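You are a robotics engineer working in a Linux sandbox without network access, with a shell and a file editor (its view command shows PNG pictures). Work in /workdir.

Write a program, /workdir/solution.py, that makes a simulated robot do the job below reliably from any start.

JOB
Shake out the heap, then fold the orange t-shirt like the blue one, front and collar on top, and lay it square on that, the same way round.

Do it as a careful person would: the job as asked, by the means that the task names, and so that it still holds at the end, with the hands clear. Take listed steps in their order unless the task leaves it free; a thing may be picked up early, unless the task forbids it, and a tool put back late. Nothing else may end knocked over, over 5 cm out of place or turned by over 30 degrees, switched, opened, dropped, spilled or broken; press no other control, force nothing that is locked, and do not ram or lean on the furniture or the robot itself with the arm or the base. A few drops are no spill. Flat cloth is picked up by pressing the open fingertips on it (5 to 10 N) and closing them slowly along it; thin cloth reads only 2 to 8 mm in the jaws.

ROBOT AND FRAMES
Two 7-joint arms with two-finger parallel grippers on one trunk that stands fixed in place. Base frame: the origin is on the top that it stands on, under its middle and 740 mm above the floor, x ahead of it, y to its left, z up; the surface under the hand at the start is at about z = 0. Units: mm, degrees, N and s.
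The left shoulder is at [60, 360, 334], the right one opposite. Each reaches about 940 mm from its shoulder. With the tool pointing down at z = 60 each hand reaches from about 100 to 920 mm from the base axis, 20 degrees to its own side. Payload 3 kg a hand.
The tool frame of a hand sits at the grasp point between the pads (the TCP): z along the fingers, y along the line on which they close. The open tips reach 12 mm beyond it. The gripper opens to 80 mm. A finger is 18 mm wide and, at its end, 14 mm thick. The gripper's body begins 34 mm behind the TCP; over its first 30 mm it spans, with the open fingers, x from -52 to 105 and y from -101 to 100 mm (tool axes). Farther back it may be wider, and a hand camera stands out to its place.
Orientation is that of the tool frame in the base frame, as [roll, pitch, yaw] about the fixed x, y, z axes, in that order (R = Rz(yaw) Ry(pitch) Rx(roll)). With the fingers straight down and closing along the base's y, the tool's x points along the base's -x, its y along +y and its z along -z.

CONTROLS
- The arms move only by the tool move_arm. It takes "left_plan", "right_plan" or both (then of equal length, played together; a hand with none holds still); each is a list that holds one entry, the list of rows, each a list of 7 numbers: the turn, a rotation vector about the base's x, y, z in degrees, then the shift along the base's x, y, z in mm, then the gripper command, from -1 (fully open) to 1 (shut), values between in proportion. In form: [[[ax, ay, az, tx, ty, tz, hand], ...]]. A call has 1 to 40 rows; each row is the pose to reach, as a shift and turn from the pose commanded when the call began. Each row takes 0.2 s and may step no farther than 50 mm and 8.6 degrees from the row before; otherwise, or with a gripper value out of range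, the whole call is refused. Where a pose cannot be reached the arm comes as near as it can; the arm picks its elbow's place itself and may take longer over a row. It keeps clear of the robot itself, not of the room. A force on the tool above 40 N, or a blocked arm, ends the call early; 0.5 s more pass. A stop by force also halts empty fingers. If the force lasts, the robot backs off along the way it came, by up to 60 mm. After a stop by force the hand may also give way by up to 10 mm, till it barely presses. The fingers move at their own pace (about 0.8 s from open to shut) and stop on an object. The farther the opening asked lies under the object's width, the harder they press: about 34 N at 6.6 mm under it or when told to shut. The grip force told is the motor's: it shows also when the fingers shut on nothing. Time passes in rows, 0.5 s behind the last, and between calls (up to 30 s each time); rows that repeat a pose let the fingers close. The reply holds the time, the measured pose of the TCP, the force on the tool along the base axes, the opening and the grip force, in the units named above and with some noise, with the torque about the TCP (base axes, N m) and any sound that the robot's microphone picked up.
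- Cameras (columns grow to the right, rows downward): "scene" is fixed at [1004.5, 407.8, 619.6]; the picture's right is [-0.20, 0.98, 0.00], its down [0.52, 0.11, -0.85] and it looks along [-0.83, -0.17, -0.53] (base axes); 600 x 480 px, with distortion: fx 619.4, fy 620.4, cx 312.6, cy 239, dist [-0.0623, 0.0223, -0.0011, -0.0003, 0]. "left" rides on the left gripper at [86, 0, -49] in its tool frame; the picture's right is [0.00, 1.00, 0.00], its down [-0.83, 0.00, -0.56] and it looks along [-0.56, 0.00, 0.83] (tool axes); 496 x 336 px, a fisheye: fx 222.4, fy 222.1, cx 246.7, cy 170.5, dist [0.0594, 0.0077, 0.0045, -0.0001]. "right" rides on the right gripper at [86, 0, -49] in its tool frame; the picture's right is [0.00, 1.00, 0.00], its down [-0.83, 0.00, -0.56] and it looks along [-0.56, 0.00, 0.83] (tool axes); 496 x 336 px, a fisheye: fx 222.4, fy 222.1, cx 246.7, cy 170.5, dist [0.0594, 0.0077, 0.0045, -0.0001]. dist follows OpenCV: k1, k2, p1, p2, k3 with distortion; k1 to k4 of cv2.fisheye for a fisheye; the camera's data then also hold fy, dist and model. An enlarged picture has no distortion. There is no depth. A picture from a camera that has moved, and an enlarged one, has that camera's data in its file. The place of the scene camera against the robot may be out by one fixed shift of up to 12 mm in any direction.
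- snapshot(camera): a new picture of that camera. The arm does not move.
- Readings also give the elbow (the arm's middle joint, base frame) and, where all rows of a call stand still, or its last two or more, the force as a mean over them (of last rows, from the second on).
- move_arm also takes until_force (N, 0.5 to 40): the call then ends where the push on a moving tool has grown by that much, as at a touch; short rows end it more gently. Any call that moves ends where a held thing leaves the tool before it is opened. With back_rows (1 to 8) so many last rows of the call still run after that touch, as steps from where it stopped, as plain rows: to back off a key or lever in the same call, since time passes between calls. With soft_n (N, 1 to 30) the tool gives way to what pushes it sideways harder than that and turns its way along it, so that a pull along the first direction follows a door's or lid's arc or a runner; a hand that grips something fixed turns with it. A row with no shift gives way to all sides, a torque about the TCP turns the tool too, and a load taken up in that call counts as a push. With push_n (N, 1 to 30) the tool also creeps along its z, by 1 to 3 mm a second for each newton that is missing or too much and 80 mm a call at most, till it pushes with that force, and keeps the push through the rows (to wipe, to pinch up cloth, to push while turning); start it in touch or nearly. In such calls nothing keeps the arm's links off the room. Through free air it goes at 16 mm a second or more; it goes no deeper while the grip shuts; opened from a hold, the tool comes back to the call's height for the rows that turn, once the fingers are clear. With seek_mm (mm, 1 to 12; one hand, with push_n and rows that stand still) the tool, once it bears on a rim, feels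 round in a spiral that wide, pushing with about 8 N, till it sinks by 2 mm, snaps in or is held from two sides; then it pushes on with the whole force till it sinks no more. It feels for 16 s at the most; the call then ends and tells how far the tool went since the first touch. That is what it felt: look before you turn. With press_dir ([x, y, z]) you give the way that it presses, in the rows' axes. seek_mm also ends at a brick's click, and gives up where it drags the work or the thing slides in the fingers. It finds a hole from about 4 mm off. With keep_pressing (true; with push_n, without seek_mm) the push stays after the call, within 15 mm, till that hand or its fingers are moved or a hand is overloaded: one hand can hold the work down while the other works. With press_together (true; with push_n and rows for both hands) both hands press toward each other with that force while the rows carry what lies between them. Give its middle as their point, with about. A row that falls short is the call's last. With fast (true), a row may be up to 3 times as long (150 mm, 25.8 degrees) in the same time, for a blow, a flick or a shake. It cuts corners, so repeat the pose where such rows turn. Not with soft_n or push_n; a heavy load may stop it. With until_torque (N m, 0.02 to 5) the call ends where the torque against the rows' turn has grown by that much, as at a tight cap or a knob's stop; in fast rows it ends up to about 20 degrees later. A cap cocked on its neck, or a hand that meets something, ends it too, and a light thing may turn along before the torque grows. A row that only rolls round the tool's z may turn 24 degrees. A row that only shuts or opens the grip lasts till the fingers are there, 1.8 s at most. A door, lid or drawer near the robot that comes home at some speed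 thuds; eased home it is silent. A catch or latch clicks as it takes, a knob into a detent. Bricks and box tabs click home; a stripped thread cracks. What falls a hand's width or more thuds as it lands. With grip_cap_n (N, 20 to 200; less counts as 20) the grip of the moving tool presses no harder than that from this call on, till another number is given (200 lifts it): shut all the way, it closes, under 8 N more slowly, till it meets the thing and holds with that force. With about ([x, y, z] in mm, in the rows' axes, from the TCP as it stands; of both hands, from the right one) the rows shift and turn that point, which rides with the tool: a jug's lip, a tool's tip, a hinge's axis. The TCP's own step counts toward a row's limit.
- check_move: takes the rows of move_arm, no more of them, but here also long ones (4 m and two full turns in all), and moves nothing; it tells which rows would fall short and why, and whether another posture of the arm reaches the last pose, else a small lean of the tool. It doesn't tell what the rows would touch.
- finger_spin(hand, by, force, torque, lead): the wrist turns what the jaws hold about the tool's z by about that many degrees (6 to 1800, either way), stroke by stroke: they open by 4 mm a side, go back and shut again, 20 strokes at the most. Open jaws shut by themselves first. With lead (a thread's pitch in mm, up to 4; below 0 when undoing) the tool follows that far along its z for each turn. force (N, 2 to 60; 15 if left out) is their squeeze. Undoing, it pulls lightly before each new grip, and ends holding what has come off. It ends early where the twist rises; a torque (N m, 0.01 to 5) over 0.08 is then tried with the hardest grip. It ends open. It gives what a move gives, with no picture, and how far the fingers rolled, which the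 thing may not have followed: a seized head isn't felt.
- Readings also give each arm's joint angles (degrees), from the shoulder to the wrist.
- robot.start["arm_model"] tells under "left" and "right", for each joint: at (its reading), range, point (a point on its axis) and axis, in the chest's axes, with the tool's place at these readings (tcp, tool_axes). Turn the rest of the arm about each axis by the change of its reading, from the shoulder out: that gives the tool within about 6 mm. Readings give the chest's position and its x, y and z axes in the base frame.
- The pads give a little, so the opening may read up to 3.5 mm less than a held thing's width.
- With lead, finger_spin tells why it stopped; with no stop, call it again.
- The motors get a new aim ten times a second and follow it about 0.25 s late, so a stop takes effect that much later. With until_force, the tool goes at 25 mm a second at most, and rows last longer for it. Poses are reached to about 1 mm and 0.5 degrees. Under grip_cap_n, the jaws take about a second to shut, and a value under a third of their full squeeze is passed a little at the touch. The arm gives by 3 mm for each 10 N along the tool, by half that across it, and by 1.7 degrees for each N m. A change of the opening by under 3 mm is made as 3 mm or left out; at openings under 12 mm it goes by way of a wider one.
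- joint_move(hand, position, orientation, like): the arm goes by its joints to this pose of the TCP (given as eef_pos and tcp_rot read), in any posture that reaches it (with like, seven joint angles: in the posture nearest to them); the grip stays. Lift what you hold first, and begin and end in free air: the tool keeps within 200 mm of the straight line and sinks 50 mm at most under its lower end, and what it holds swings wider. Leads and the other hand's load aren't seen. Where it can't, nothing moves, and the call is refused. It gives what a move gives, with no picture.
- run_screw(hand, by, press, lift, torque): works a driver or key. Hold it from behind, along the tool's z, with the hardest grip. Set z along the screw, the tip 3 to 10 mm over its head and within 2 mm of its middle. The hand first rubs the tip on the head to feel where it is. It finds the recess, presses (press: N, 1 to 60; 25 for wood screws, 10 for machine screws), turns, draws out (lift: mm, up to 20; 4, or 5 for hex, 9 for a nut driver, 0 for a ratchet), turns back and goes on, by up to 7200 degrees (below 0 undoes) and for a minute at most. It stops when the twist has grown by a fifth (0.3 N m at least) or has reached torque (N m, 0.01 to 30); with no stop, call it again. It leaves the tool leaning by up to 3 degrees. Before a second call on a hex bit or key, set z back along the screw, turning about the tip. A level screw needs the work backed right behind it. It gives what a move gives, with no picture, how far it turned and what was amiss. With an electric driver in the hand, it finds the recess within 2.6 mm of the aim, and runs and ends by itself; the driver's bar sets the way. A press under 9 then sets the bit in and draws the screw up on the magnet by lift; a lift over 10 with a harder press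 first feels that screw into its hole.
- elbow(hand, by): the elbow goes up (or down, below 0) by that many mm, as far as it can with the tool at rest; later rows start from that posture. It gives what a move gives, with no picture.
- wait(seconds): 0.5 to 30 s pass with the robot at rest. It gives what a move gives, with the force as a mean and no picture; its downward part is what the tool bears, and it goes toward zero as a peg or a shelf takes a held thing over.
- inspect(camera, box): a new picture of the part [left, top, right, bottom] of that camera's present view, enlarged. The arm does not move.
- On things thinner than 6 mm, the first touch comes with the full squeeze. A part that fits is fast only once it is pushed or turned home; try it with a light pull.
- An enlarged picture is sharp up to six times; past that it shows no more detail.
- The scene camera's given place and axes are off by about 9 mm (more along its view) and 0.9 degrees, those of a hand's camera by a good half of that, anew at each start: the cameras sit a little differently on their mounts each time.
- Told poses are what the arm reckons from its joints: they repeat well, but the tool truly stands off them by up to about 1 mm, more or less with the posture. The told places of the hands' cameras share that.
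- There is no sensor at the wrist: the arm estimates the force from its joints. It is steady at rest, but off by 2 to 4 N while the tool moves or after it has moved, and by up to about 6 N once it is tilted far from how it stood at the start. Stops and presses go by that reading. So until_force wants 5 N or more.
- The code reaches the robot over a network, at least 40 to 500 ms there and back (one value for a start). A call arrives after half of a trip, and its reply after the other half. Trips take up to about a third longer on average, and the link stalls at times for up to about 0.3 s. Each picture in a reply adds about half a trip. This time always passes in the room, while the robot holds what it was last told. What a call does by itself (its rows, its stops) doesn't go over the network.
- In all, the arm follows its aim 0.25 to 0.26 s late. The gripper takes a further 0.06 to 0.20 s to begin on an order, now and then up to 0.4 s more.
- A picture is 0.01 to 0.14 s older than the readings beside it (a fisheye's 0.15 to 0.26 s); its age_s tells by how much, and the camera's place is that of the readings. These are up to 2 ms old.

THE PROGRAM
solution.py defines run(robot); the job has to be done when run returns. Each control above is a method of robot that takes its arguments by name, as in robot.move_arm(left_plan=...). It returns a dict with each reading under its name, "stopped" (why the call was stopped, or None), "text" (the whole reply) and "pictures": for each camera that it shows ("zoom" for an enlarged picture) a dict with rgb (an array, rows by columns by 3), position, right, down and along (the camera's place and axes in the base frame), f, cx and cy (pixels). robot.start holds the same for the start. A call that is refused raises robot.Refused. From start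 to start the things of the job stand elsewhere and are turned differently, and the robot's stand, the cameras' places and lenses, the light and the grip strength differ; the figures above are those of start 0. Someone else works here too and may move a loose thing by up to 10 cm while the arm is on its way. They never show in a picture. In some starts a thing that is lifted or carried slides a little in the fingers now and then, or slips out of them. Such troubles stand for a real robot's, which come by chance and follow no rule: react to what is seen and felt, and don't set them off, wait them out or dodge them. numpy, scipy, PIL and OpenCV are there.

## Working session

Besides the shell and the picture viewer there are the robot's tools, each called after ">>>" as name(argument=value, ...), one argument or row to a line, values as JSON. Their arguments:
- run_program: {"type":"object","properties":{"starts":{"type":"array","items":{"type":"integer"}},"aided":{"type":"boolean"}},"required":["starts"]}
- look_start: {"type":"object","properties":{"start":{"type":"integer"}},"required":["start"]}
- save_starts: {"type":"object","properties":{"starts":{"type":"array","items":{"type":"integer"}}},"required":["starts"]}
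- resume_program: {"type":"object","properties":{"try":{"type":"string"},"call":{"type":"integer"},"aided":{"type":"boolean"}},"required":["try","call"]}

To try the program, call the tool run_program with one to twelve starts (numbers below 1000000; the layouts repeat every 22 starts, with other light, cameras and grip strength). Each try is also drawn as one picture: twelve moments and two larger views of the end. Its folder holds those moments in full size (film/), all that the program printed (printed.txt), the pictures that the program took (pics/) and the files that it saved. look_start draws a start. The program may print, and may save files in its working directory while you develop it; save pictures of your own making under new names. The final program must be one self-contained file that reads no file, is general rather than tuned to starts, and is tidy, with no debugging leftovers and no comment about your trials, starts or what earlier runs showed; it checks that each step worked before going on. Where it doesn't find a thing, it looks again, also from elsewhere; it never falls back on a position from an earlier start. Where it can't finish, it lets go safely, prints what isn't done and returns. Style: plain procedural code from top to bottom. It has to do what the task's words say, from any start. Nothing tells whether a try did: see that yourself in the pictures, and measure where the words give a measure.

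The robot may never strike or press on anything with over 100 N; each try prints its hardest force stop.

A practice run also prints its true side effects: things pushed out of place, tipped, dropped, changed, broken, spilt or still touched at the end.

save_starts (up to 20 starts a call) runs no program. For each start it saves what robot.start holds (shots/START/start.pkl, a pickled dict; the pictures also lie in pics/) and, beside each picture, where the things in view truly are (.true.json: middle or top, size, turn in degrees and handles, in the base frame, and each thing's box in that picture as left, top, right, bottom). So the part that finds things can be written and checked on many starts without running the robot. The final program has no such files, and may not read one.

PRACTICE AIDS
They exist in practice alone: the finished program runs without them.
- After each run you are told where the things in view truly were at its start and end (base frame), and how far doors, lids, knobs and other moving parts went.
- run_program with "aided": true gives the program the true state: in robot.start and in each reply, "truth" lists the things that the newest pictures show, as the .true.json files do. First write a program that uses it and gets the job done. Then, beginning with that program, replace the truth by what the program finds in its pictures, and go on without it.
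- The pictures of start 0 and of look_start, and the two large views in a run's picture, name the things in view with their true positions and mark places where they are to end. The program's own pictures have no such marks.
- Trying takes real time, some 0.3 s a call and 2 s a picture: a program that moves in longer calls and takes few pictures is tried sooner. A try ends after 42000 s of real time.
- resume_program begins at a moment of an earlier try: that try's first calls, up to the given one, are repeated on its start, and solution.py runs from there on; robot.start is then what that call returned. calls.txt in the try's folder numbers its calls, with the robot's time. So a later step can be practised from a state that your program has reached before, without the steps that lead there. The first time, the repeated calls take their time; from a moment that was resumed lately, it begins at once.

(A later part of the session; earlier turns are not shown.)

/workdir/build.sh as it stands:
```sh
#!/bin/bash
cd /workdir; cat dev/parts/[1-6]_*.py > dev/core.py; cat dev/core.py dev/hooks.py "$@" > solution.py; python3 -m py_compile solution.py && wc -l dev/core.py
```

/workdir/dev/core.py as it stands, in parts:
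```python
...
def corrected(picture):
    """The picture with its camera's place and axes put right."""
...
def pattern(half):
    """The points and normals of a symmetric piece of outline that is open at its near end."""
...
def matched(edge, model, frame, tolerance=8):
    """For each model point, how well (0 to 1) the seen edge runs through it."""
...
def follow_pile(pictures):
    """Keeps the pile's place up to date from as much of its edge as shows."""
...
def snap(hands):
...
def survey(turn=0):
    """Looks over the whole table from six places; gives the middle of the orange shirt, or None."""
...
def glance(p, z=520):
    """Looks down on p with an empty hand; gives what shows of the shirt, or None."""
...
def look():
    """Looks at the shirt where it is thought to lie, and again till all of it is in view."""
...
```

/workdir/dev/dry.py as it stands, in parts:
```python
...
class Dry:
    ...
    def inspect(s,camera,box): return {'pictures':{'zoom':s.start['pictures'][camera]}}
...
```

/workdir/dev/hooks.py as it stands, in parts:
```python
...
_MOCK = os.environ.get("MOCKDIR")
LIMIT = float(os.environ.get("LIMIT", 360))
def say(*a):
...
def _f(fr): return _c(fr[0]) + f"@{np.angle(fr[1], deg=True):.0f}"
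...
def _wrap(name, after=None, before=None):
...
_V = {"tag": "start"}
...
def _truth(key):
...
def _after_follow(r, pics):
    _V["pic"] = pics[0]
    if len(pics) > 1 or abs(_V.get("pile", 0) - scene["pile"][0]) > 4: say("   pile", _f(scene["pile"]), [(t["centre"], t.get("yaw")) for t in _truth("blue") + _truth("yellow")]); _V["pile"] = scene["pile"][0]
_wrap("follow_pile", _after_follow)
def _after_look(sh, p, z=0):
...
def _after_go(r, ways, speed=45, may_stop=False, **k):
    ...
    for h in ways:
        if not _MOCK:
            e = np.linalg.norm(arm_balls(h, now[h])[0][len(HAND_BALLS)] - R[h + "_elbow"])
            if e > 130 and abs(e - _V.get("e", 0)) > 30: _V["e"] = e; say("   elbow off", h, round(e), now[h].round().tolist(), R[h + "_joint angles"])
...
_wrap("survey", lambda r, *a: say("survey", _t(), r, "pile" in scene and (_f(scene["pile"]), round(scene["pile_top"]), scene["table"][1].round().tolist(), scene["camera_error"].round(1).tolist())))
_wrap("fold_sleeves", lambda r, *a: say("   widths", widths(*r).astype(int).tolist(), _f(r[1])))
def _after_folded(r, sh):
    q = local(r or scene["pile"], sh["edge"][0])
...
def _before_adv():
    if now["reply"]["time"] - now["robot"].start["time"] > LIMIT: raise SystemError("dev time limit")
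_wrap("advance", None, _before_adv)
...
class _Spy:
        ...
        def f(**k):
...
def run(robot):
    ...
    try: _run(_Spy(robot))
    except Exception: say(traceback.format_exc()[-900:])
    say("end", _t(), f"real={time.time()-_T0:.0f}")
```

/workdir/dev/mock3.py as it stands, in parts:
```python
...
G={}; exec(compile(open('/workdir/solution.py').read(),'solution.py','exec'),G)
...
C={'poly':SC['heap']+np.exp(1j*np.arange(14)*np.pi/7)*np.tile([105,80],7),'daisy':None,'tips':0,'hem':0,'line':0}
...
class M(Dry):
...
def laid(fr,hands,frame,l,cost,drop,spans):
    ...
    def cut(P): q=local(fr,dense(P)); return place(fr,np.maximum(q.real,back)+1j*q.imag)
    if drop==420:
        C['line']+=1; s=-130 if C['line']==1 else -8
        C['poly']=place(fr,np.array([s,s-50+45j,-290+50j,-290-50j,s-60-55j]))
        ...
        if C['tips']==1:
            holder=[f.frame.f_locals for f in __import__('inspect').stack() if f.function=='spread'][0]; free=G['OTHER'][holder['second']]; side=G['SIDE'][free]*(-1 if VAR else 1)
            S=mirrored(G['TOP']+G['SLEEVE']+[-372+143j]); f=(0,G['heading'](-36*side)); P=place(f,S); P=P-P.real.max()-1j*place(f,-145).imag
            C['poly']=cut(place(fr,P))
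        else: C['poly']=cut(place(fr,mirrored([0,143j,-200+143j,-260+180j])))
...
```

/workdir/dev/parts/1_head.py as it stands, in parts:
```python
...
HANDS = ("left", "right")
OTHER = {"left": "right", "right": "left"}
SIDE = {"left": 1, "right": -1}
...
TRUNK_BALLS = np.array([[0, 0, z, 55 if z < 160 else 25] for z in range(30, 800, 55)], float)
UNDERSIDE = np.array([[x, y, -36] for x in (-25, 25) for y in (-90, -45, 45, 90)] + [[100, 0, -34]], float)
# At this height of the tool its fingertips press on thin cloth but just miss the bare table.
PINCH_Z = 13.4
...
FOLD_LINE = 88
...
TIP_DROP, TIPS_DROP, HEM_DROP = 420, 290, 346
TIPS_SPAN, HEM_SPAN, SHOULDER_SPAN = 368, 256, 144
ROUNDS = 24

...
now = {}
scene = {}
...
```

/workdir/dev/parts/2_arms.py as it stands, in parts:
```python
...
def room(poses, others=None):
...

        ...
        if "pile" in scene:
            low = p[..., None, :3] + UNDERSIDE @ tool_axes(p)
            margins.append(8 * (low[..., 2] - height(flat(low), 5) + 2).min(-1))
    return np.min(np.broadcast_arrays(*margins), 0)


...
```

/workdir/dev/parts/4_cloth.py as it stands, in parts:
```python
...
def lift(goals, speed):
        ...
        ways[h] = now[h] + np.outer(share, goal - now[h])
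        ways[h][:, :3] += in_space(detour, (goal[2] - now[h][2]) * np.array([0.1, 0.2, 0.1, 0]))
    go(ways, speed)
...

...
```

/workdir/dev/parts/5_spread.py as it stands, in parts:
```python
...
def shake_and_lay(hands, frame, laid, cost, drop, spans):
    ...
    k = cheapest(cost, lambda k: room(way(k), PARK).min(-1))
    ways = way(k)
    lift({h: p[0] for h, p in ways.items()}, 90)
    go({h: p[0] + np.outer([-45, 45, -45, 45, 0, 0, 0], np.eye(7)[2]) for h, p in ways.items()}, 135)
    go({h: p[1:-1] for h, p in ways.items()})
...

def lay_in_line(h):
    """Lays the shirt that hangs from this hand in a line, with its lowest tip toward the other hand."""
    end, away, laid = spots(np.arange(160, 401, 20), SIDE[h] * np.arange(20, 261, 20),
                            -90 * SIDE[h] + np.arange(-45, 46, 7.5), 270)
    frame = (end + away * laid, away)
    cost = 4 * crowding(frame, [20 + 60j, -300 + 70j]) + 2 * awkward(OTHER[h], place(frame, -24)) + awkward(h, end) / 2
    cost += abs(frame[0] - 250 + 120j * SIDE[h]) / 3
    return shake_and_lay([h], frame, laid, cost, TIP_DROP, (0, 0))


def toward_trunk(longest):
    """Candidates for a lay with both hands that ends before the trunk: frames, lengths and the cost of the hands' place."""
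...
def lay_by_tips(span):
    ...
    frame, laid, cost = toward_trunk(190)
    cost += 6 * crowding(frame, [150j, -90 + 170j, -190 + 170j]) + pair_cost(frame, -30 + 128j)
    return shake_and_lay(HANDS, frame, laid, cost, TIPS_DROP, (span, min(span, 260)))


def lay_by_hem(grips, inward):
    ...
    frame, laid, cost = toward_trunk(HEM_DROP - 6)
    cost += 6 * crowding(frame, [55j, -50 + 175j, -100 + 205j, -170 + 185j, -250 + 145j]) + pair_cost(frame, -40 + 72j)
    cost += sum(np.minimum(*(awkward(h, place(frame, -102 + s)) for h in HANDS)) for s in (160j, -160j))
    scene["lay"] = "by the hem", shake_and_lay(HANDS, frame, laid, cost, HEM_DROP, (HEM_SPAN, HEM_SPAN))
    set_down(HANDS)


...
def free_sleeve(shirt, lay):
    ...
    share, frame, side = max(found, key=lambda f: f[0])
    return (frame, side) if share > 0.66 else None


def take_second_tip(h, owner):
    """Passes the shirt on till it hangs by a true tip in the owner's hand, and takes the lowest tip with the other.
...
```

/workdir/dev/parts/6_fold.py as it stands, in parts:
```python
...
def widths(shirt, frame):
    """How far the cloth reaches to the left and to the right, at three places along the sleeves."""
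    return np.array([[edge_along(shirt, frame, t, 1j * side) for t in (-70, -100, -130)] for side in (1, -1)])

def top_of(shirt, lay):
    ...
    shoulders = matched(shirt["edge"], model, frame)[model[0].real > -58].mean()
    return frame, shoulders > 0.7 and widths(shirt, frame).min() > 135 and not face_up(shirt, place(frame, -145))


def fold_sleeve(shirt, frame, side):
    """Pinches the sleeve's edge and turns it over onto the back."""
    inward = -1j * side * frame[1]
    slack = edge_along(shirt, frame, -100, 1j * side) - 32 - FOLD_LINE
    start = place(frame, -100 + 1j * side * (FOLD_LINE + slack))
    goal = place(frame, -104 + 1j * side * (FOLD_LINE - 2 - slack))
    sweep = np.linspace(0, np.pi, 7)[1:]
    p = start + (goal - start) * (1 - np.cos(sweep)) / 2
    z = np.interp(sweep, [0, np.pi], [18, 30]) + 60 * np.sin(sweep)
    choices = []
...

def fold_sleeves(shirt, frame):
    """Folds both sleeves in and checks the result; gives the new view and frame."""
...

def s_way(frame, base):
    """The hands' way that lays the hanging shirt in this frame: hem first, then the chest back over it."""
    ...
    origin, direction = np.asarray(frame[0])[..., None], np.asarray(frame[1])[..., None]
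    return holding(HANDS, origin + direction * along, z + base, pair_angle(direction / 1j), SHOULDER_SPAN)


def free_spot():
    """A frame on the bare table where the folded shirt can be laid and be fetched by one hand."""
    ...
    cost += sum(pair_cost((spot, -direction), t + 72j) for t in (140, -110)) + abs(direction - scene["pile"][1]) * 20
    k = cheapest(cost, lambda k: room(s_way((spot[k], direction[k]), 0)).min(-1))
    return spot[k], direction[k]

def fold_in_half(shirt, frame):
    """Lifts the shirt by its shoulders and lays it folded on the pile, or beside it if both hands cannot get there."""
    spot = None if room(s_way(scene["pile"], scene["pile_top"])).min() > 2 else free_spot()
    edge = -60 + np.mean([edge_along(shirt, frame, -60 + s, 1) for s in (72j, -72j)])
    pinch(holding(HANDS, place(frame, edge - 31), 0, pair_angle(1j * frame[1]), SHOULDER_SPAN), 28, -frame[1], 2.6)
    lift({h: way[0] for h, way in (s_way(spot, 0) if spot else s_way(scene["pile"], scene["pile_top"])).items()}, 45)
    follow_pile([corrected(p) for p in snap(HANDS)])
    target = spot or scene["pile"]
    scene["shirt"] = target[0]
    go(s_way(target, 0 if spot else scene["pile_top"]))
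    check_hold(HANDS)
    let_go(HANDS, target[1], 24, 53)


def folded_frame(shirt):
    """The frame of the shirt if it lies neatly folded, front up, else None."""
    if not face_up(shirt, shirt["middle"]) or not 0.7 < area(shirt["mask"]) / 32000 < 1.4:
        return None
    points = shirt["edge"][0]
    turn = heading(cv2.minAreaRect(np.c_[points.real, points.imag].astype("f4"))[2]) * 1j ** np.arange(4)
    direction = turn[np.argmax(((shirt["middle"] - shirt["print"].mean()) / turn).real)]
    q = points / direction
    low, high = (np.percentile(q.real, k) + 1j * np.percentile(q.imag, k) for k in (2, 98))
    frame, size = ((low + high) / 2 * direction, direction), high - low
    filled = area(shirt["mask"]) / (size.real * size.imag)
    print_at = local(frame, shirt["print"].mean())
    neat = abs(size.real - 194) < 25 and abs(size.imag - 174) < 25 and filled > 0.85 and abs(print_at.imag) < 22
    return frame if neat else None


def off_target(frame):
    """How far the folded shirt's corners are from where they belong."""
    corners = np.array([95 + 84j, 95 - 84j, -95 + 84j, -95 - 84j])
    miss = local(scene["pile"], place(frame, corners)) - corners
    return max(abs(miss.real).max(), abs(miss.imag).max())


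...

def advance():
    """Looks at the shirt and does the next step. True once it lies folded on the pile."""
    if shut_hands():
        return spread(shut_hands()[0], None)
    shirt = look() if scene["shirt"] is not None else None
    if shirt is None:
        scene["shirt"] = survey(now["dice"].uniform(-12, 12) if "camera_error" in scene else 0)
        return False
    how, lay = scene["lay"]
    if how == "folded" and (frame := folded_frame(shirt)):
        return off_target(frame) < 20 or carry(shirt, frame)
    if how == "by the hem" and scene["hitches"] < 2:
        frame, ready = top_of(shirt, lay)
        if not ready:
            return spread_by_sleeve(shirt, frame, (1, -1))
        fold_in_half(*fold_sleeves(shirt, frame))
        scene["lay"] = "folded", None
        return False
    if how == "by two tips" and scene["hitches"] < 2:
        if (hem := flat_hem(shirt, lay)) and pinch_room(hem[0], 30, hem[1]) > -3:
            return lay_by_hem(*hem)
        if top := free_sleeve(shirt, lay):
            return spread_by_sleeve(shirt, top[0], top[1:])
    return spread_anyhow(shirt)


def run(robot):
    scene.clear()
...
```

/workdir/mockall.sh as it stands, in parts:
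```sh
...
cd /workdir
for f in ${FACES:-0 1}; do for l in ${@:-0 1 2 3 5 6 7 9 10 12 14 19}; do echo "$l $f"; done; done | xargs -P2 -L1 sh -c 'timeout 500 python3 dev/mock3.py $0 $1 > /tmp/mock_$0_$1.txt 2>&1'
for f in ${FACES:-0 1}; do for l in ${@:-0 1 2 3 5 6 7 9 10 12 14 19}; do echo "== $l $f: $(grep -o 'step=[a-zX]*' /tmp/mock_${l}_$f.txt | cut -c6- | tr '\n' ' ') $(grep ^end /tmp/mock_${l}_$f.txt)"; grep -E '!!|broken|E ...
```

View /tmp/m.png

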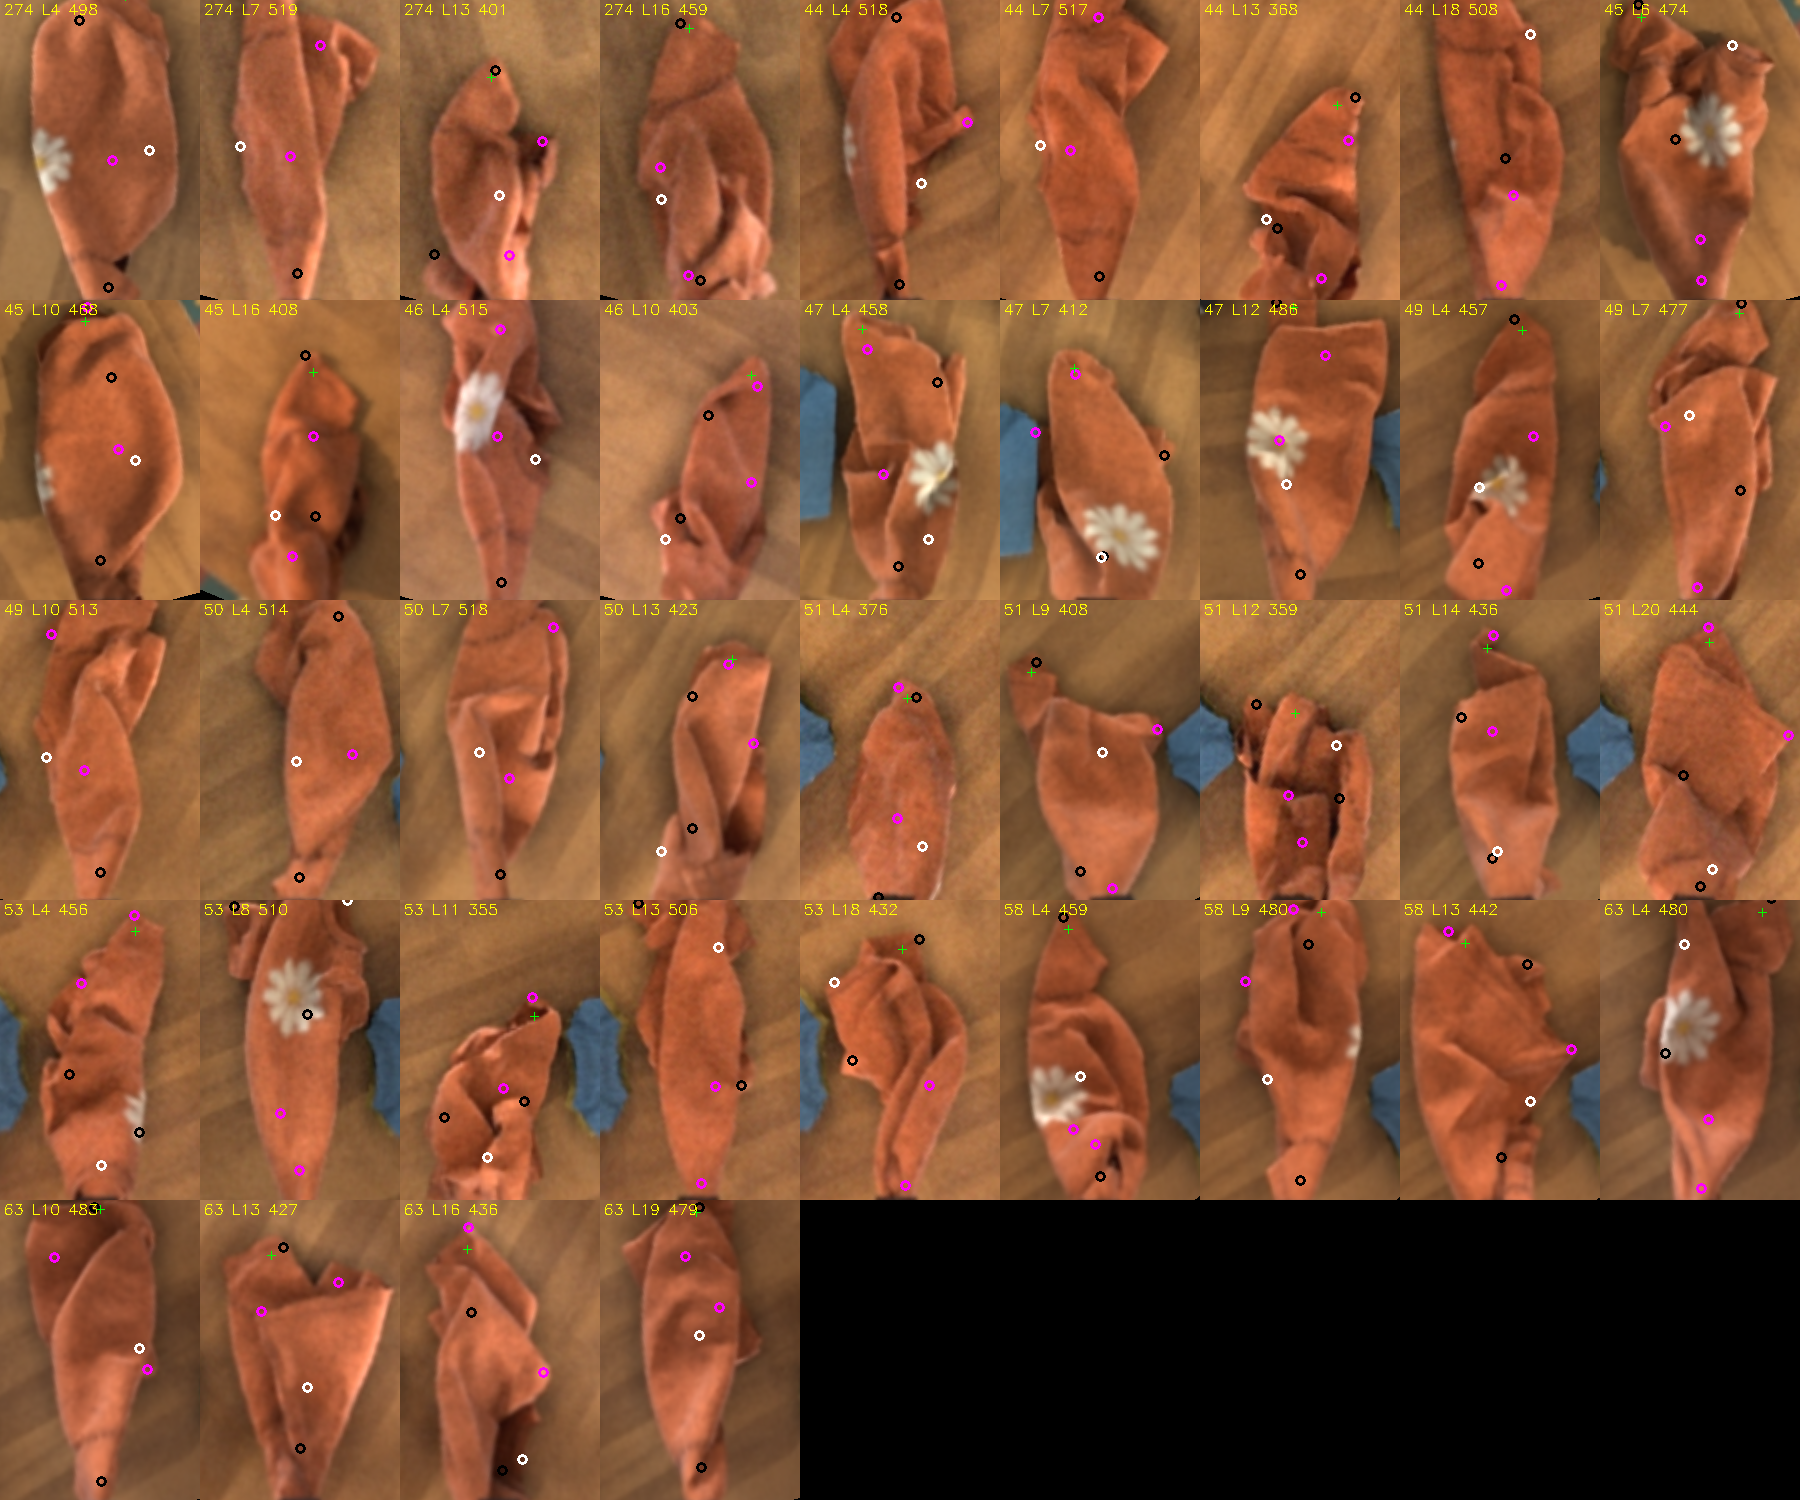

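```bash
cd /workdir; python3 - <<'EOF'
p='dev/parts/4_cloth.py'; s=open(p).read()
s=s.replace("np.array([0.1, 0.2, 0.1, 0]))","np.array([0.1, 0.2, 0.2, 0]))")
open(p,'w').write(s)

p='dev/parts/2_arms.py'; s=open(p).read()
s=s.replace("""            low = p[..., None, :3] + UNDERSIDE @ tool_axes(p)
""","""            low = p[..., None, :3] + (UNDERSIDE + JAWS * p[..., None, 6:] / 2) @ tool_axes(p)
""")
open(p,'w').write(s)
p='dev/parts/1_head.py'; s=open(p).read()
s=s.replace("""UNDERSIDE = np.array([[x, y, -36] for x in (-25, 25) for y in (-90, -45, 45, 90)] + [[100, 0, -34]], float)
""","""# The lowest points of a shut hand, and the way in which they move as it opens.
UNDERSIDE = np.array([[0, -14, 12], [0, 14, 12], [100, 0, -34]] + [[x, y, -36] for x in (-25, 25) for y in (-90, -45, 45, 90)])
JAWS = np.sign(UNDERSIDE) * [0, 1, 0] * (UNDERSIDE[:, 2:] > 0)
""")
s=s.replace("TIPS_SPAN, HEM_SPAN, SHOULDER_SPAN = 368, 256, 144\nROUNDS = 24","TIPS_SPAN, HEM_SPAN = 368, 256\nROUNDS = 40")
open(p,'w').write(s)

p='dev/parts/5_spread.py'; s=open(p).read()
a=s.index('def lay_in_line'); b=s.index('def toward_trunk')
s=s[:a]+'''def lay_in_line(h):
    """Lays the shirt that hangs from this hand in a line, with its lowest tip toward the other hand."""
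    end, away, laid = spots(np.arange(160, 401, 20), SIDE[h] * np.arange(20, 261, 20),
                            -90 * SIDE[h] + np.arange(-45, 46, 7.5), 270)
    frame = (end + away * laid, away)
    cost = 4 * crowding(frame, [100 + 70j, -300 + 70j]) + 2 * awkward(OTHER[h], place(frame, 66)) + awkward(h, end) / 2
    cost += abs(frame[0] - 280 + 50j * SIDE[h]) / 3
    return shake_and_lay([h], frame, laid, cost, TIP_DROP, (0, 0))


'''+s[b:]
s=s.replace("""    cost += 6 * crowding(frame, [150j, -90 + 170j, -190 + 170j]) + pair_cost(frame, -30 + 128j)
    return shake_and_lay(HANDS, frame, laid, cost, TIPS_DROP, (span, min(span, 260)))
""","""    cost += 6 * crowding(frame, [12 + 150j, -90 + 170j, -190 + 170j]) + pair_cost(frame, -30 + 128j)
    lay = shake_and_lay(HANDS, frame, laid, cost, TIPS_DROP, (span, 260))
    set_down(HANDS)
    scene["lay"] = "by two tips", lay
""")
s=s.replace("""[55j, -50 + 175j, -100 + 205j, -170 + 185j, -250 + 145j]""","""[5, 16 + 76j, -50 + 175j, -100 + 205j, -170 + 185j, -250 + 145j]""")
s=s.replace("""    scene["lay"] = "by the hem", shake_and_lay(HANDS, frame, laid, cost, HEM_DROP, (HEM_SPAN, HEM_SPAN))
    set_down(HANDS)
""","""    lay = shake_and_lay(HANDS, frame, laid, cost, HEM_DROP, (HEM_SPAN, HEM_SPAN))
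    set_down(HANDS)
    scene["lay"] = "by the hem", lay
""")
s=s.replace("""    ways = way(k)
    lift(""","""    ways = way(k)
    scene["lay"] = None, None
    lift(""")
a=s.index('def take_second_tip')
s=s[:a]+'''def spread(h, owner, doubt=40):
    """Passes the shirt on till it hangs by a true tip in the owner's hand; then lays it out by that and the lowest tip.

    From a true tip the shirt is longest. The more doubt there is about the hold, the more length is asked for.
    """
    for passes in range(4):
        line = lay_in_line(h)
        for held in (True, False):
            shirt = glance(line[0])
            if shirt is None:
                raise RuntimeError("the shirt is out of sight")
            tip = outermost(shirt, line, -80, 1, 220)
            beyond = local(line, tip).real
            if held and h == owner and beyond > 12 + doubt - 12 * passes:
                take([OTHER[h]], *just_inside(shirt, tip))
                return lay_by_tips(min(330 + beyond, TIPS_SPAN))
            if held:
                set_down([h])
        owner = OTHER[owner]
        h = take([owner, OTHER[owner]], *just_inside(shirt, tip))
    raise RuntimeError("the shirt stays tangled")


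def spread_by_sleeve(shirt, frame, sides):
    owner, where = min((sleeve(shirt, frame, side) for side in sides), key=lambda s: awkward(s[0], s[1][0]))
    spread(take([owner, OTHER[owner]], *where), owner, 0)


def spread_by_tip(shirt, merit):
    """Spreads the shirt from the point of its outline with the most merit that can be taken well."""
    points = shirt["edge"][0]
    unsound = over(outside(scene["table"], points) + 30) + over(25 - off_pile(points))
    unsound += np.minimum(*(awkward(h, points) for h in HANDS))
    luck = now["dice"].uniform(0, 1 + 40 * scene["hitches"], len(points))
    spot, inward = just_inside(shirt, points[np.argmax(merit - unsound + luck)])
    h = take(sorted(HANDS, key=lambda h: awkward(h, spot) + abs(spot - SHOULDER[h]) / 20), spot, inward)
    spread(h, h)


def spread_further(shirt, lay):
    """Goes on from a lay by two tips: to the hem if that lies flat, else toward a hold on both sleeves."""
    hem = flat_hem(shirt, lay)
    if hem and pinch_room(hem[0], 30, hem[1]) > -3:
        return lay_by_hem(*hem)
    top = free_sleeve(shirt, lay)
    if not top:
        return spread_by_tip(shirt, local(lay, shirt["edge"][0]).real)
    hand, where = sleeve(shirt, *top)
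    if SIDE[hand] != top[1]:
        return spread_by_sleeve(shirt, top[0], top[1:])
    other_sleeve = outermost(shirt, lay, -190 - 140j * top[1], -0.6 - 1j * top[1], 80)
    take([OTHER[hand]], *just_inside(shirt, other_sleeve))
    take([hand], *where)
    return lay_by_tips(TIPS_SPAN - 10)

'''
s=s.replace('''    return (frame, side) if share > 0.66 else None''','''    return (frame, side) if share > 0.66 and abs(np.angle(frame[1] / lay[1], deg=True)) < 56 else None''')
open(p,'w').write(s)

p='dev/parts/6_fold.py'; s=open(p).read()
s=s.replace("for t in (-70, -100, -130)]","for t in (-60, -90, -120)]")
s=s.replace("widths(shirt, frame).min() > 135","widths(shirt, frame)[:, 1:].min() > 135")
a=s.index('def fold_sleeve('); b=s.index('    sweep = np.linspace')
s=s[:a]+'''def fold_sleeve(shirt, frame, side):
    """Pinches the sleeve's edge and turns it over onto the back; one that is folded too wide is drawn further in."""
    inward, reach = -1j * side * frame[1], widths(shirt, frame)[int(side < 0)]
    folded = reach.min() < 135 and reach[1] < 135
    along = -65 - 27 * reach.argmax() if folded else -86
    edge = min(edge_along(shirt, frame, along, 1j * side), 200)
    start = place(frame, along + 1j * side * (edge - 32))
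    goal = place(frame, along - 4 + 1j * side * (2 * FOLD_LINE - edge + (-12 if folded else 30)))
'''.replace("reach.min() < 135 and reach[1] < 135","reach[1] < 135")+s[b:]
s=s.replace("""z = np.interp(sweep, [0, np.pi], [18, 30]) + 60 * np.sin(sweep)""","""z = np.interp(sweep, [0, np.pi], [18, 30]) + min(0.55 * abs(goal - start), 60) * np.sin(sweep)""")
a=s.index('def fold_sleeves('); b=s.index('def s_way')
s=s[:a]+s[b:]
s=s.replace("def s_way(frame, base):","def s_way(frame, base, span):").replace("pair_angle(direction / 1j), SHOULDER_SPAN)","pair_angle(direction / 1j), span)")
s=s.replace("def free_spot():","def free_spot(span):").replace("s_way((spot[k], direction[k]), 0)","s_way((spot[k], direction[k]), 0, span)")
a=s.index('def fold_in_half('); b=s.index('def folded_frame')
s=s[:a]+'''def fold_in_half(shirt, frame):
    """Lifts the shirt by its shoulders and lays it folded on the pile, or beside it if both hands cannot get there."""
    aside = 1j * np.array([1, -1]) * (np.clip(widths(shirt, frame)[:, :2].mean(1), 80, 102) - 14)
    left, right = (place(frame, s - 91 + edge_along(shirt, frame, s - 60, 1)) for s in aside)
    span = abs(left - right)
    spot = None if room(s_way(scene["pile"], scene["pile_top"], span)).min() > 2 else free_spot(span)
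    base = 0 if spot else scene["pile_top"]
    pinch(holding(HANDS, (left + right) / 2, 0, pair_angle(left - right), span), 28, 1j * unit(left - right))
    scene["lay"] = None, None
    lift({h: way[0] for h, way in s_way(spot or scene["pile"], base, span).items()}, 45)
    follow_pile([corrected(p) for p in snap(HANDS)])
    target = spot or scene["pile"]
    scene["shirt"] = target[0]
    go(s_way(target, base, span))
    check_hold(HANDS)
    let_go(HANDS, target[1], 24, 53)
    scene["lay"] = "folded", None


def fold(shirt, frame):
    """Does the next fold of the shirt that lies face down in this frame. False if it no longer lends itself to that."""
    collar = pattern(TOP)
    in_place = matched(shirt["edge"], collar, frame)[abs(collar[0].imag) < 70].mean() > 0.4
    reach = widths(shirt, frame)
    too_wide = np.array([1, -1])[(reach - [0, 0, 6]).max(1) > FOLD_LINE + 16 + 4 * scene["folds"]]
    scene["folds"] += 1
    if not in_place or reach.min() < 66 or scene["folds"] > 4:
        return False
    for side in too_wide:
        fold_sleeve(shirt, frame, side)
    if too_wide.size == 0:
        fold_in_half(shirt, frame)
    return True


'''+s[b:]
s=s.replace("scene[\"folds\"] += 1\n    if not in_place","scene[\"folds\"] += 1\n    if not in_place").replace("FOLD_LINE + 16 + 4 * scene","FOLD_LINE + 12 + 5 * scene")
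a=s.index('def advance('); b=s.index('def run(')
s=s[:a]+'''def advance():
    """Looks at the shirt and does the next step. True once it lies folded on the pile."""
    if shut_hands():
        return spread(shut_hands()[0], shut_hands()[0])
    shirt = look() if scene["shirt"] is not None else None
    if shirt is None:
        scene["shirt"] = survey(now["dice"].uniform(-12, 12) if "camera_error" in scene else 0)
        return False
    how, frame = scene["lay"]
    if how == "by two tips" and scene["hitches"] < 2:
        return spread_further(shirt, frame)
    if how == "by the hem" and scene["hitches"] < 2:
        frame, ready = top_of(shirt, frame)
        if not ready:
            return spread_by_sleeve(shirt, frame, (1, -1))
        how = "face down"
        scene.update(lay=(how, frame), folds=0)
    if how == "face down" and fold(shirt, frame):
        return False
    if how == "folded" and (frame := folded_frame(shirt)):
        return off_target(frame) < 20 or carry(shirt, frame)
    return spread_by_tip(shirt, abs(shirt["edge"][0] - shirt["middle"]))


'''+s[b:]
open(p,'w').write(s)

p='dev/hooks.py'; s=open(p).read()
s=s.replace('''_wrap("fold_sleeves", lambda r, *a: say("   widths", widths(*r).astype(int).tolist(), _f(r[1])))
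''','''def _true_in(fr):
    return [np.round(np.c_[local(fr, flat(P)).real, local(fr, flat(P)).imag, P[:, 2]]).astype(int).tolist() for P in [np.array(t["own_corners"] + [t["neck"], t["centre"]]) for t in _truth("orange") if "own_corners" in t]]
_wrap("fold", None, lambda sh, fr: say("   widths", widths(sh, fr).astype(int).tolist(), _true_in(fr)))
''')
s=s.replace('''    if not _MOCK:
        z = now["robot"].inspect(camera=_V["pic"]''','''    say("   true", _true_in(r if r and abs(r[0] - scene["pile"][0]) > 100 else scene["pile"]), [(t["centre"], t.get("yaw")) for t in _truth("blue")], _f(scene["pile"]))
    if not _MOCK:
        z = now["robot"].inspect(camera=_V["pic"]''')
s=s.replace('''    _V["pic"] = pics[0]
''','''    _V["pic"] = pics[0]
    if len(pics) > 1: say("   hang", _true_in((np.mean([flat(now[h]) for h in HANDS]), 1j * unit(flat(now["left"]) - flat(now["right"])))))
''')
s=s.replace('"LIMIT", 360','"LIMIT", 380')
s=s.replace('''raise SystemError("dev time limit")''','''raise SystemExit''').replace('''    if now["reply"]["time"] - now["robot"].start["time"] > LIMIT:''','''    if now["reply"]["time"] - now["robot"].start["time"] > LIMIT + 90 * (scene["lay"][0] in ("by the hem", "face down", "folded")):''')
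s=s.replace('''    except Exception: say(traceback.format_exc()[-900:])''','''    except SystemExit: say("time limit")
    except Exception: say(traceback.format_exc()[-900:])''')
open(p,'w').write(s)

p='dev/mock3.py'; s=open(p).read()
s=s.replace("s=-130 if C['line']==1 else -8","s=-30 if C['line']==1 else 85")
s=s.replace("""holder=[f.frame.f_locals for f in __import__('inspect').stack() if f.function=='spread'][0]; free=G['OTHER'][holder['second']]; side=G['SIDE'][free]*(-1 if VAR else 1)""","side=-1 if VAR else 1")
s=s.replace("C['poly']=cut(place(fr,P))","C['poly']=cut(place(fr,P)); C['daisy']=None")
open(p,'w').write(s)
EOF
sed -i 's/spread_anyhow/spread_by_tip/g' res.py; ./build.sh; ./mockall.sh; cut -c1-170 /tmp/mock_3_0.txt
```

```text
1161 dev/core.py
== 0 0: start line line line tips tips hem sleeve folded  end t=220 c=121 real=12
== 1 0: start line line line tips tips hem sleeve folded carried  end t=240 c=129 real=12
== 2 0: start line line line tips tips hem sleeve folded carried  end t=243 c=131 real=12
== 3 0: start line line line tips tipsX tipsX line tips hem sleeve foldedX foldedX foldedX line tips hem sleeve foldedX foldedX foldedX line tips hem sleeve foldedX foldedX foldedX line tips hem sleeve foldedX foldedX foldedX line  end t=766 c=420 real=28
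step broken off: the shirt is out of reach
!! call 75 gap 3 pole 62  row 3/10 ['right'] L10[288. 128. 384.] R1[284.  41. 406.] q3 [0, 3]
step broken off: no room for the move
!! call 149 gap 3 pole 62  row 3/10 ['right'] L10[288. 128. 384.] R1[284.  41. 406.] q3 [0, 3]
== 5 0: start line line line tips tipsX tipsX line tips hem sleeve folded  end t=240 c=135 real=13
step broken off: the shirt is out of reach
== 6 0: start line line line tips tips hem sleeve folded  end t=218 c=120 real=12
== 7 0: start line line line tips tipsX tipsX line tips hem sleeve folded  end t=231 c=131 real=13
step broken off: the shirt is out of reach
== 9 0: start line line line tips tipsX tipsX line tips hem sleeve folded  end t=236 c=133 real=13
step broken off: the shirt is out of reach
== 10 0: start line line line tips tips hem sleeve folded carried  end t=241 c=130 real=12
== 12 0: start line line line tips tipsX tipsX line tips hem sleeve folded  end t=233 c=132 real=13
step broken off: the shirt is out of reach
== 14 0: start line line line tips tips hem sleeve folded  end t=220 c=121 real=11
== 19 0: start line line line tips tips hem sleeve folded  end t=215 c=119 real=11
== 0 1: start line line line tips tips hem line tips hem sleeve folded  end t=293 c=158 real=14
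== 1 1: start line line line tips tips hem line tips hem sleeve folded carried  end t=317 c=167 real=14
== 2 1: start line line line tips tips hem line tips hem sleeve folded carried  end t=314 c=167 real=14
== 3 1: start line line line tips tipsX tipsX line tips hem line tips hem sleeve foldedX foldedX foldedX line tips hem sleeve foldedX foldedX foldedX line tips hem sleeve foldedX foldedX foldedX line tips hem sleeve foldedX foldedX  end t=794 c=434 real=29
step broken off: the shirt is out of reach
!! call 73 gap 3 pole 62  row 3/10 ['right'] L10[288. 128. 384.] R1[284.  41. 406.] q3 [0, 3]
!! call 108 gap 3 pole 62  row 3/10 ['right'] L10[288. 128. 384.] R1[284.  41. 406.] q3 [0, 3]
step broken off: no room for the move
== 5 1: start line line line tips tips hem line tips hem sleeve folded  end t=295 c=159 real=14
== 6 1: start line line line tips tips hem line tips hem sleeve folded  end t=293 c=158 real=13
== 7 1: start line line line tips tipsX tipsX line tips hem line tips hem sleeve folded  end t=305 c=169 real=15
step broken off: the shirt is out of reach
== 9 1: start line line line tips tipsX tipsX line tips hem line tips hem sleeve folded  end t=310 c=171 real=15
step broken off: the shirt is out of reach
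== 10 1: start line line line tips tips hem line tips hem sleeve folded carried  end t=312 c=166 real=15
== 12 1: start line line line tips tips hem line tips hem sleeve folded  end t=290 c=157 real=14
== 14 1: start line line line tips tipsX tipsX line tips hem line tips hem sleeve folded  end t=312 c=171 real=15
step broken off: the shirt is out of reach
== 19 1: start line line line tips tips hem line tips hem sleeve folded  end t=293 c=158 real=13
survey t=18 c=15 (181.8733318505338+153.87789145907473j) ('(393,16)@-119', 41, [449.0, 257.0, 257.0, 431.0], [[7.4, 1.0, -2.3, 0.0, -0.2, 0.1], [1.3, 5.5, -8.1, -0.2, -0.
   pile (393,16)@-119 []
L1 t=24 c=19 real=6 step=start mid (190,154) area 26 print 0 whole True held []
   pinch t=35 c=24 r[271, 152, 14, 150, 0, 0] op 5 [z15.4 F0 5]
   laid line (197,9)@112 t=43 c=27 r[300, -240, 150, 112, 14, 2] op 5
L2 t=46 c=30 real=6 step=line mid (262,-146) area 23 print 0 whole False held ['right']
L3 t=52 c=34 real=7 step=line mid (262,-146) area 23 print 0 whole False held []
   pinch t=61 c=38 l[219, -41, 14, -90, 0, 0] op 5 [z15.4 F0 5]
   laid line (205,6)@-120 t=69 c=41 l[340, 240, 150, -120, 4, -1] op 5
L4 t=71 c=44 real=7 step=line mid (257,103) area 35 print 0 whole False held ['left']
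   pinch t=80 c=48 r[175, -47, 14, 45, 0, 0] op 5 [z15.4 F0 5]
   laid tips (264,3)@7 t=87 c=51 l[108, 114, 150, -82, 24, -11] op 5 r[142, -144, 150, 98, 26, 10] op 5
L5 t=94 c=56 real=8 step=tips mid (153,7) area 52 print 0 whole True held []
   fit 70 0.63 (248,9)@-2
   fit 79 1.00 (225,-87)@-28
   fit 78 0.51 (232,174)@25
step broken off: the shirt is out of reach
   recover t=94 c=56 l[380, 640, 340, -50, 0, 0] op 34.0 r[194, 56, 462, 90, 0, 22] op 34.0 ['[z15.4 F0', '5]']
L6 t=101 c=61 real=8 step=tipsX mid (153,7) area 52 print 0 whole True held []
   fit 70 0.62 (249,10)@-2
   fit 79 1.00 (226,-86)@-28
   fit 78 0.51 (235,171)@24
step broken off: the shirt is out of reach
   recover t=101 c=61 l[196, -36, 462, -45, 16, -16] op 34.0 r[380, -640, 340, 50, 0, 0] op 34.0 ['[z15.4 F0', '5]']
L7 t=103 c=64 real=9 step=tipsX mid (153,7) area 52 print 0 whole True held []
   pinch t=114 c=69 r[224, 131, 14, 75, 0, 0] op 5 [z15.4 F0 5]
   laid line (197,9)@112 t=122 c=72 r[300, -240, 150, 112, 14, 2] op 5
L8 t=125 c=75 real=9 step=line mid (240,-92) area 35 print 0 whole False held ['right']
   pinch t=134 c=79 l[174, 66, 14, -90, 0, 0] op 5 [z15.4 F0 5]
   laid tips (264,3)@7 t=141 c=82 l[108, 114, 150, -82, 24, -11] op 5 r[142, -144, 150, 98, 26, 10] op 5
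L9 t=148 c=87 real=10 step=tips mid (170,-9) area 56 print 0 whole True held []
   fit 70 1.00 (265,3)@7
!! call 75 gap 3 pole 62  row 3/10 ['right'] L10[288. 128. 384.] R1[284.  41. 406.] q3 [0, 3]
   pinch t=164 c=94 l[212, 122, 14, -83, 0, -3] op 5 r[241, -127, 14, 97, 0, 0] op 5 [z15.4 F0 5] [z15.4 F0 5]
   laid hem (507,-40)@-23 t=172 c=97 l[279, 193, 46, -112, 10, -2] op 5 r[181, -43, 46, 68, 0, 0] op 5
L10 t=179 c=102 real=11 step=hem mid (341,26) area 105 print 0 whole True held []
   fit 87 0.97 (509,-41)@-23
   top (2,-1)@-0 True [[150, 163, 175], [172, 187, 188]]
   widths [[150, 163, 175], [172, 187, 188]] []
   pinch t=188 c=106 l[479, 110, 14, -23, 0, 0] op 5 [z15.4 F0 5]
   release t=190 c=107 l[444, 36, 63, -23, 0, 0] op 5
   pinch t=202 c=113 r[371, -150, 14, 157, 0, 0] op 5 [z15.4 F0 5]
   release t=204 c=114 r[418, -26, 63, 157, 0, 0] op 5
L11 t=211 c=119 real=12 step=sleeve mid (328,34) area 72 print 0 whole True held []
   widths [[91, 90, 89], [90, 89, 91]] []
step broken off: no room for the move
   recover t=218 c=122 l[508, 42, 57, -111, 4, 9] op 28.0 r[453, -100, 57, 69, -3, -9] op 28.0 []
L12 t=227 c=129 real=13 step=foldedX mid (328,34) area 72 print 0 whole True held []
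   widths [[91, 90, 89], [90, 91, 91]] []
step broken off: no room for the move
   recover t=234 c=132 l[508, 42, 57, -112, 4, 9] op 28.0 r[451, -100, 57, 68, -3, -8] op 28.0 []
L13 t=244 c=139 real=13 step=foldedX mid (328,34) area 72 print 0 whole True held []
   widths [[91, 90, 89], [90, 91, 88]] []
step broken off: no room for the move
   recover t=251 c=142 l[508, 42, 57, -112, 4, 9] op 28.0 r[451, -100, 57, 68, -3, -8] op 28.0 []
L14 t=260 c=149 real=13 step=foldedX mid (328,34) area 72 print 0 whole True held []
   widths [[91, 90, 89], [90, 91, 91]] []
   pinch t=269 c=153 l[503, 24, 14, -15, 0, 0] op 5 [z15.4 F0 5]
   laid line (205,6)@-120 t=278 c=156 l[340, 240, 150, -120, 4, -1] op 5
L15 t=280 c=159 real=14 step=line mid (257,103) area 35 print 0 whole False held ['left']
   pinch t=289 c=163 r[175, -47, 14, 45, 0, 0] op 5 [z15.4 F0 5]
   laid tips (264,3)@7 t=296 c=166 l[108, 114, 150, -82, 24, -11] op 5 r[142, -144, 150, 98, 26, 10] op 5
L16 t=303 c=171 real=15 step=tips mid (170,-9) area 56 print 0 whole True held []
   fit 70 1.00 (265,3)@7
!! call 149 gap 3 pole 62  row 3/10 ['right'] L10[288. 128. 384.] R1[284.  41. 406.] q3 [0, 3]
   pinch t=319 c=178 l[212, 122, 14, -83, 0, -3] op 5 r[241, -127, 14, 97, 0, 0] op 5 [z15.4 F0 5] [z15.4 F0 5]
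   laid hem (507,-40)@-23 t=327 c=181 l[279, 193, 46, -112, 10, -2] op 5 r[181, -43, 46, 68, 0, 0] op 5
L17 t=334 c=186 real=16 step=hem mid (341,26) area 105 print 0 whole True held []
   fit 87 0.97 (509,-41)@-23
   top (2,-1)@-0 True [[150, 163, 175], [172, 187, 188]]
   widths [[150, 163, 175], [172, 187, 188]] []
   pinch t=343 c=190 l[479, 110, 14, -23, 0, 0] op 5 [z15.4 F0 5]
   release t=345 c=191 l[444, 36, 63, -23, 0, 0] op 5
   pinch t=357 c=197 r[371, -150, 14, 157, 0, 0] op 5 [z15.4 F0 5]
   release t=359 c=198 r[418, -26, 63, 157, 0, 0] op 5
L18 t=366 c=203 real=17 step=sleeve mid (328,34) area 72 print 0 whole True held []
   widths [[91, 90, 89], [90, 89, 91]] []
step broken off: no room for the move
   recover t=373 c=206 l[508, 42, 57, -111, 4, 9] op 28.0 r[453, -100, 57, 69, -3, -9] op 28.0 []
L19 t=382 c=213 real=17 step=foldedX mid (328,34) area 72 print 0 whole True held []
   widths [[91, 90, 89], [90, 91, 91]] []
step broken off: no room for the move
   recover t=389 c=216 l[508, 42, 57, -112, 4, 9] op 28.0 r[451, -100, 57, 68, -3, -8] op 28.0 []
L20 t=399 c=223 real=18 step=foldedX mid (328,34) area 72 print 0 whole True held []
   widths [[91, 90, 89], [90, 91, 88]] []
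step broken off: no room for the move
   recover t=406 c=226 l[508, 42, 57, -112, 4, 9] op 28.0 r[451, -100, 57, 68, -3, -8] op 28.0 []
L21 t=415 c=233 real=18 step=foldedX mid (328,34) area 72 print 0 whole True held []
   widths [[91, 90, 89], [90, 91, 91]] []
   pinch t=424 c=237 l[499, 4, 14, -45, 0, 0] op 5 [z15.4 F0 5]
   laid line (205,6)@-120 t=432 c=240 l[340, 240, 150, -120, 4, -1] op 5
L22 t=435 c=243 real=19 step=line mid (257,103) area 35 print 0 whole False held ['left']
   pinch t=444 c=247 r[175, -47, 14, 45, 0, 0] op 5 [z15.4 F0 5]
   laid tips (264,3)@7 t=451 c=250 l[108, 114, 150, -82, 24, -11] op 5 r[142, -144, 150, 98, 26, 10] op 5
L23 t=458 c=255 real=19 step=tips mid (170,-9) area 56 print 0 whole True held []
   fit 70 1.00 (265,3)@7
!! call 223 gap 3 pole 62  row 3/10 ['right'] L10[288. 128. 384.] R1[284.  41. 406.] q3 [0, 3]
   pinch t=474 c=262 l[212, 122, 14, -83, 0, -3] op 5 r[241, -127, 14, 97, 0, 0] op 5 [z15.4 F0 5] [z15.4 F0 5]
   laid hem (507,-40)@-23 t=482 c=265 l[279, 193, 46, -112, 10, -2] op 5 r[181, -43, 46, 68, 0, 0] op 5
L24 t=489 c=270 real=20 step=hem mid (341,26) area 105 print 0 whole True held []
   fit 87 0.97 (509,-41)@-23
   top (2,-1)@-0 True [[150, 163, 175], [172, 187, 188]]
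   widths [[150, 163, 175], [172, 187, 188]] []
   pinch t=498 c=274 l[479, 110, 14, -23, 0, 0] op 5 [z15.4 F0 5]
   release t=500 c=275 l[444, 36, 63, -23, 0, 0] op 5
   pinch t=512 c=281 r[371, -150, 14, 157, 0, 0] op 5 [z15.4 F0 5]
   release t=514 c=282 r[418, -26, 63, 157, 0, 0] op 5
L25 t=521 c=287 real=21 step=sleeve mid (328,34) area 72 print 0 whole True held []
   widths [[91, 90, 89], [90, 89, 91]] []
step broken off: no room for the move
   recover t=528 c=290 l[508, 42, 57, -111, 4, 9] op 28.0 r[453, -100, 57, 69, -3, -9] op 28.0 []
L26 t=537 c=297 real=22 step=foldedX mid (328,34) area 72 print 0 whole True held []
   widths [[91, 90, 89], [90, 91, 91]] []
step broken off: no room for the move
   recover t=544 c=300 l[508, 42, 57, -112, 4, 9] op 28.0 r[451, -100, 57, 68, -3, -8] op 28.0 []
L27 t=554 c=307 real=22 step=foldedX mid (328,34) area 72 print 0 whole True held []
   widths [[91, 90, 89], [90, 91, 88]] []
step broken off: no room for the move
   recover t=561 c=310 l[508, 42, 57, -112, 4, 9] op 28.0 r[451, -100, 57, 68, -3, -8] op 28.0 []
L28 t=570 c=317 real=22 step=foldedX mid (328,34) area 72 print 0 whole True held []
   widths [[91, 90, 89], [90, 91, 91]] []
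   pinch t=581 c=322 r[469, -67, 14, 135, 0, 0] op 5 [z15.4 F0 5]
   laid line (197,9)@112 t=590 c=325 r[300, -240, 150, 112, 14, 2] op 5
L29 t=592 c=328 real=23 step=line mid (240,-92) area 35 print 0 whole False held ['right']
   pinch t=601 c=332 l[174, 66, 14, -90, 0, 0] op 5 [z15.4 F0 5]
   laid tips (264,3)@7 t=608 c=335 l[108, 114, 150, -82, 24, -11] op 5 r[142, -144, 150, 98, 26, 10] op 5
L30 t=615 c=340 real=24 step=tips mid (170,-9) area 56 print 0 whole True held []
   fit 70 1.00 (265,3)@7
!! call 298 gap 3 pole 62  row 3/10 ['right'] L10[288. 128. 384.] R1[284.  41. 406.] q3 [0, 3]
   pinch t=631 c=347 l[212, 122, 14, -83, 0, -3] op 5 r[241, -127, 14, 97, 0, 0] op 5 [z15.4 F0 5] [z15.4 F0 5]
   laid hem (507,-40)@-23 t=639 c=350 l[279, 193, 46, -112, 10, -2] op 5 r[181, -43, 46, 68, 0, 0] op 5
L31 t=646 c=355 real=25 step=hem mid (341,26) area 105 print 0 whole True held []
   fit 87 0.97 (509,-41)@-23
   top (2,-1)@-0 True [[150, 163, 175], [172, 187, 188]]
   widths [[150, 163, 175], [172, 187, 188]] []
   pinch t=655 c=359 l[479, 110, 14, -23, 0, 0] op 5 [z15.4 F0 5]
   release t=657 c=360 l[444, 36, 63, -23, 0, 0] op 5
   pinch t=669 c=366 r[371, -150, 14, 157, 0, 0] op 5 [z15.4 F0 5]
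   release t=671 c=367 r[418, -26, 63, 157, 0, 0] op 5
L32 t=678 c=372 real=26 step=sleeve mid (328,34) area 72 print 0 whole True held []
   widths [[91, 90, 89], [90, 89, 91]] []
step broken off: no room for the move
   recover t=685 c=375 l[508, 42, 57, -111, 4, 9] op 28.0 r[453, -100, 57, 69, -3, -9] op 28.0 []
L33 t=694 c=382 real=26 step=foldedX mid (328,34) area 72 print 0 whole True held []
   widths [[91, 90, 89], [90, 91, 91]] []
step broken off: no room for the move
   recover t=702 c=385 l[508, 42, 57, -112, 4, 9] op 28.0 r[451, -100, 57, 68, -3, -8] op 28.0 []
L34 t=711 c=392 real=27 step=foldedX mid (328,34) area 72 print 0 whole True held []
   widths [[91, 90, 89], [90, 91, 88]] []
step broken off: no room for the move
   recover t=718 c=395 l[508, 42, 57, -112, 4, 9] op 28.0 r[451, -100, 57, 68, -3, -8] op 28.0 []
L35 t=727 c=402 real=27 step=foldedX mid (328,34) area 72 print 0 whole True held []
   widths [[91, 90, 89], [90, 91, 91]] []
   pinch t=736 c=406 l[501, 7, 14, -45, 0, 0] op 5 [z15.4 F0 5]
   laid line (205,6)@-120 t=745 c=409 l[340, 240, 150, -120, 4, -1] op 5
L36 t=747 c=412 real=28 step=line mid (257,103) area 35 print 0 whole False held ['left']
   pinch t=756 c=416 r[175, -47, 14, 45, 0, 0] op 5 [z15.4 F0 5]
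   laid tips (264,3)@7 t=763 c=419 l[108, 114, 150, -82, 24, -11] op 5 r[142, -144, 150, 98, 26, 10] op 5
time limit
end t=766 c=420 real=28
```

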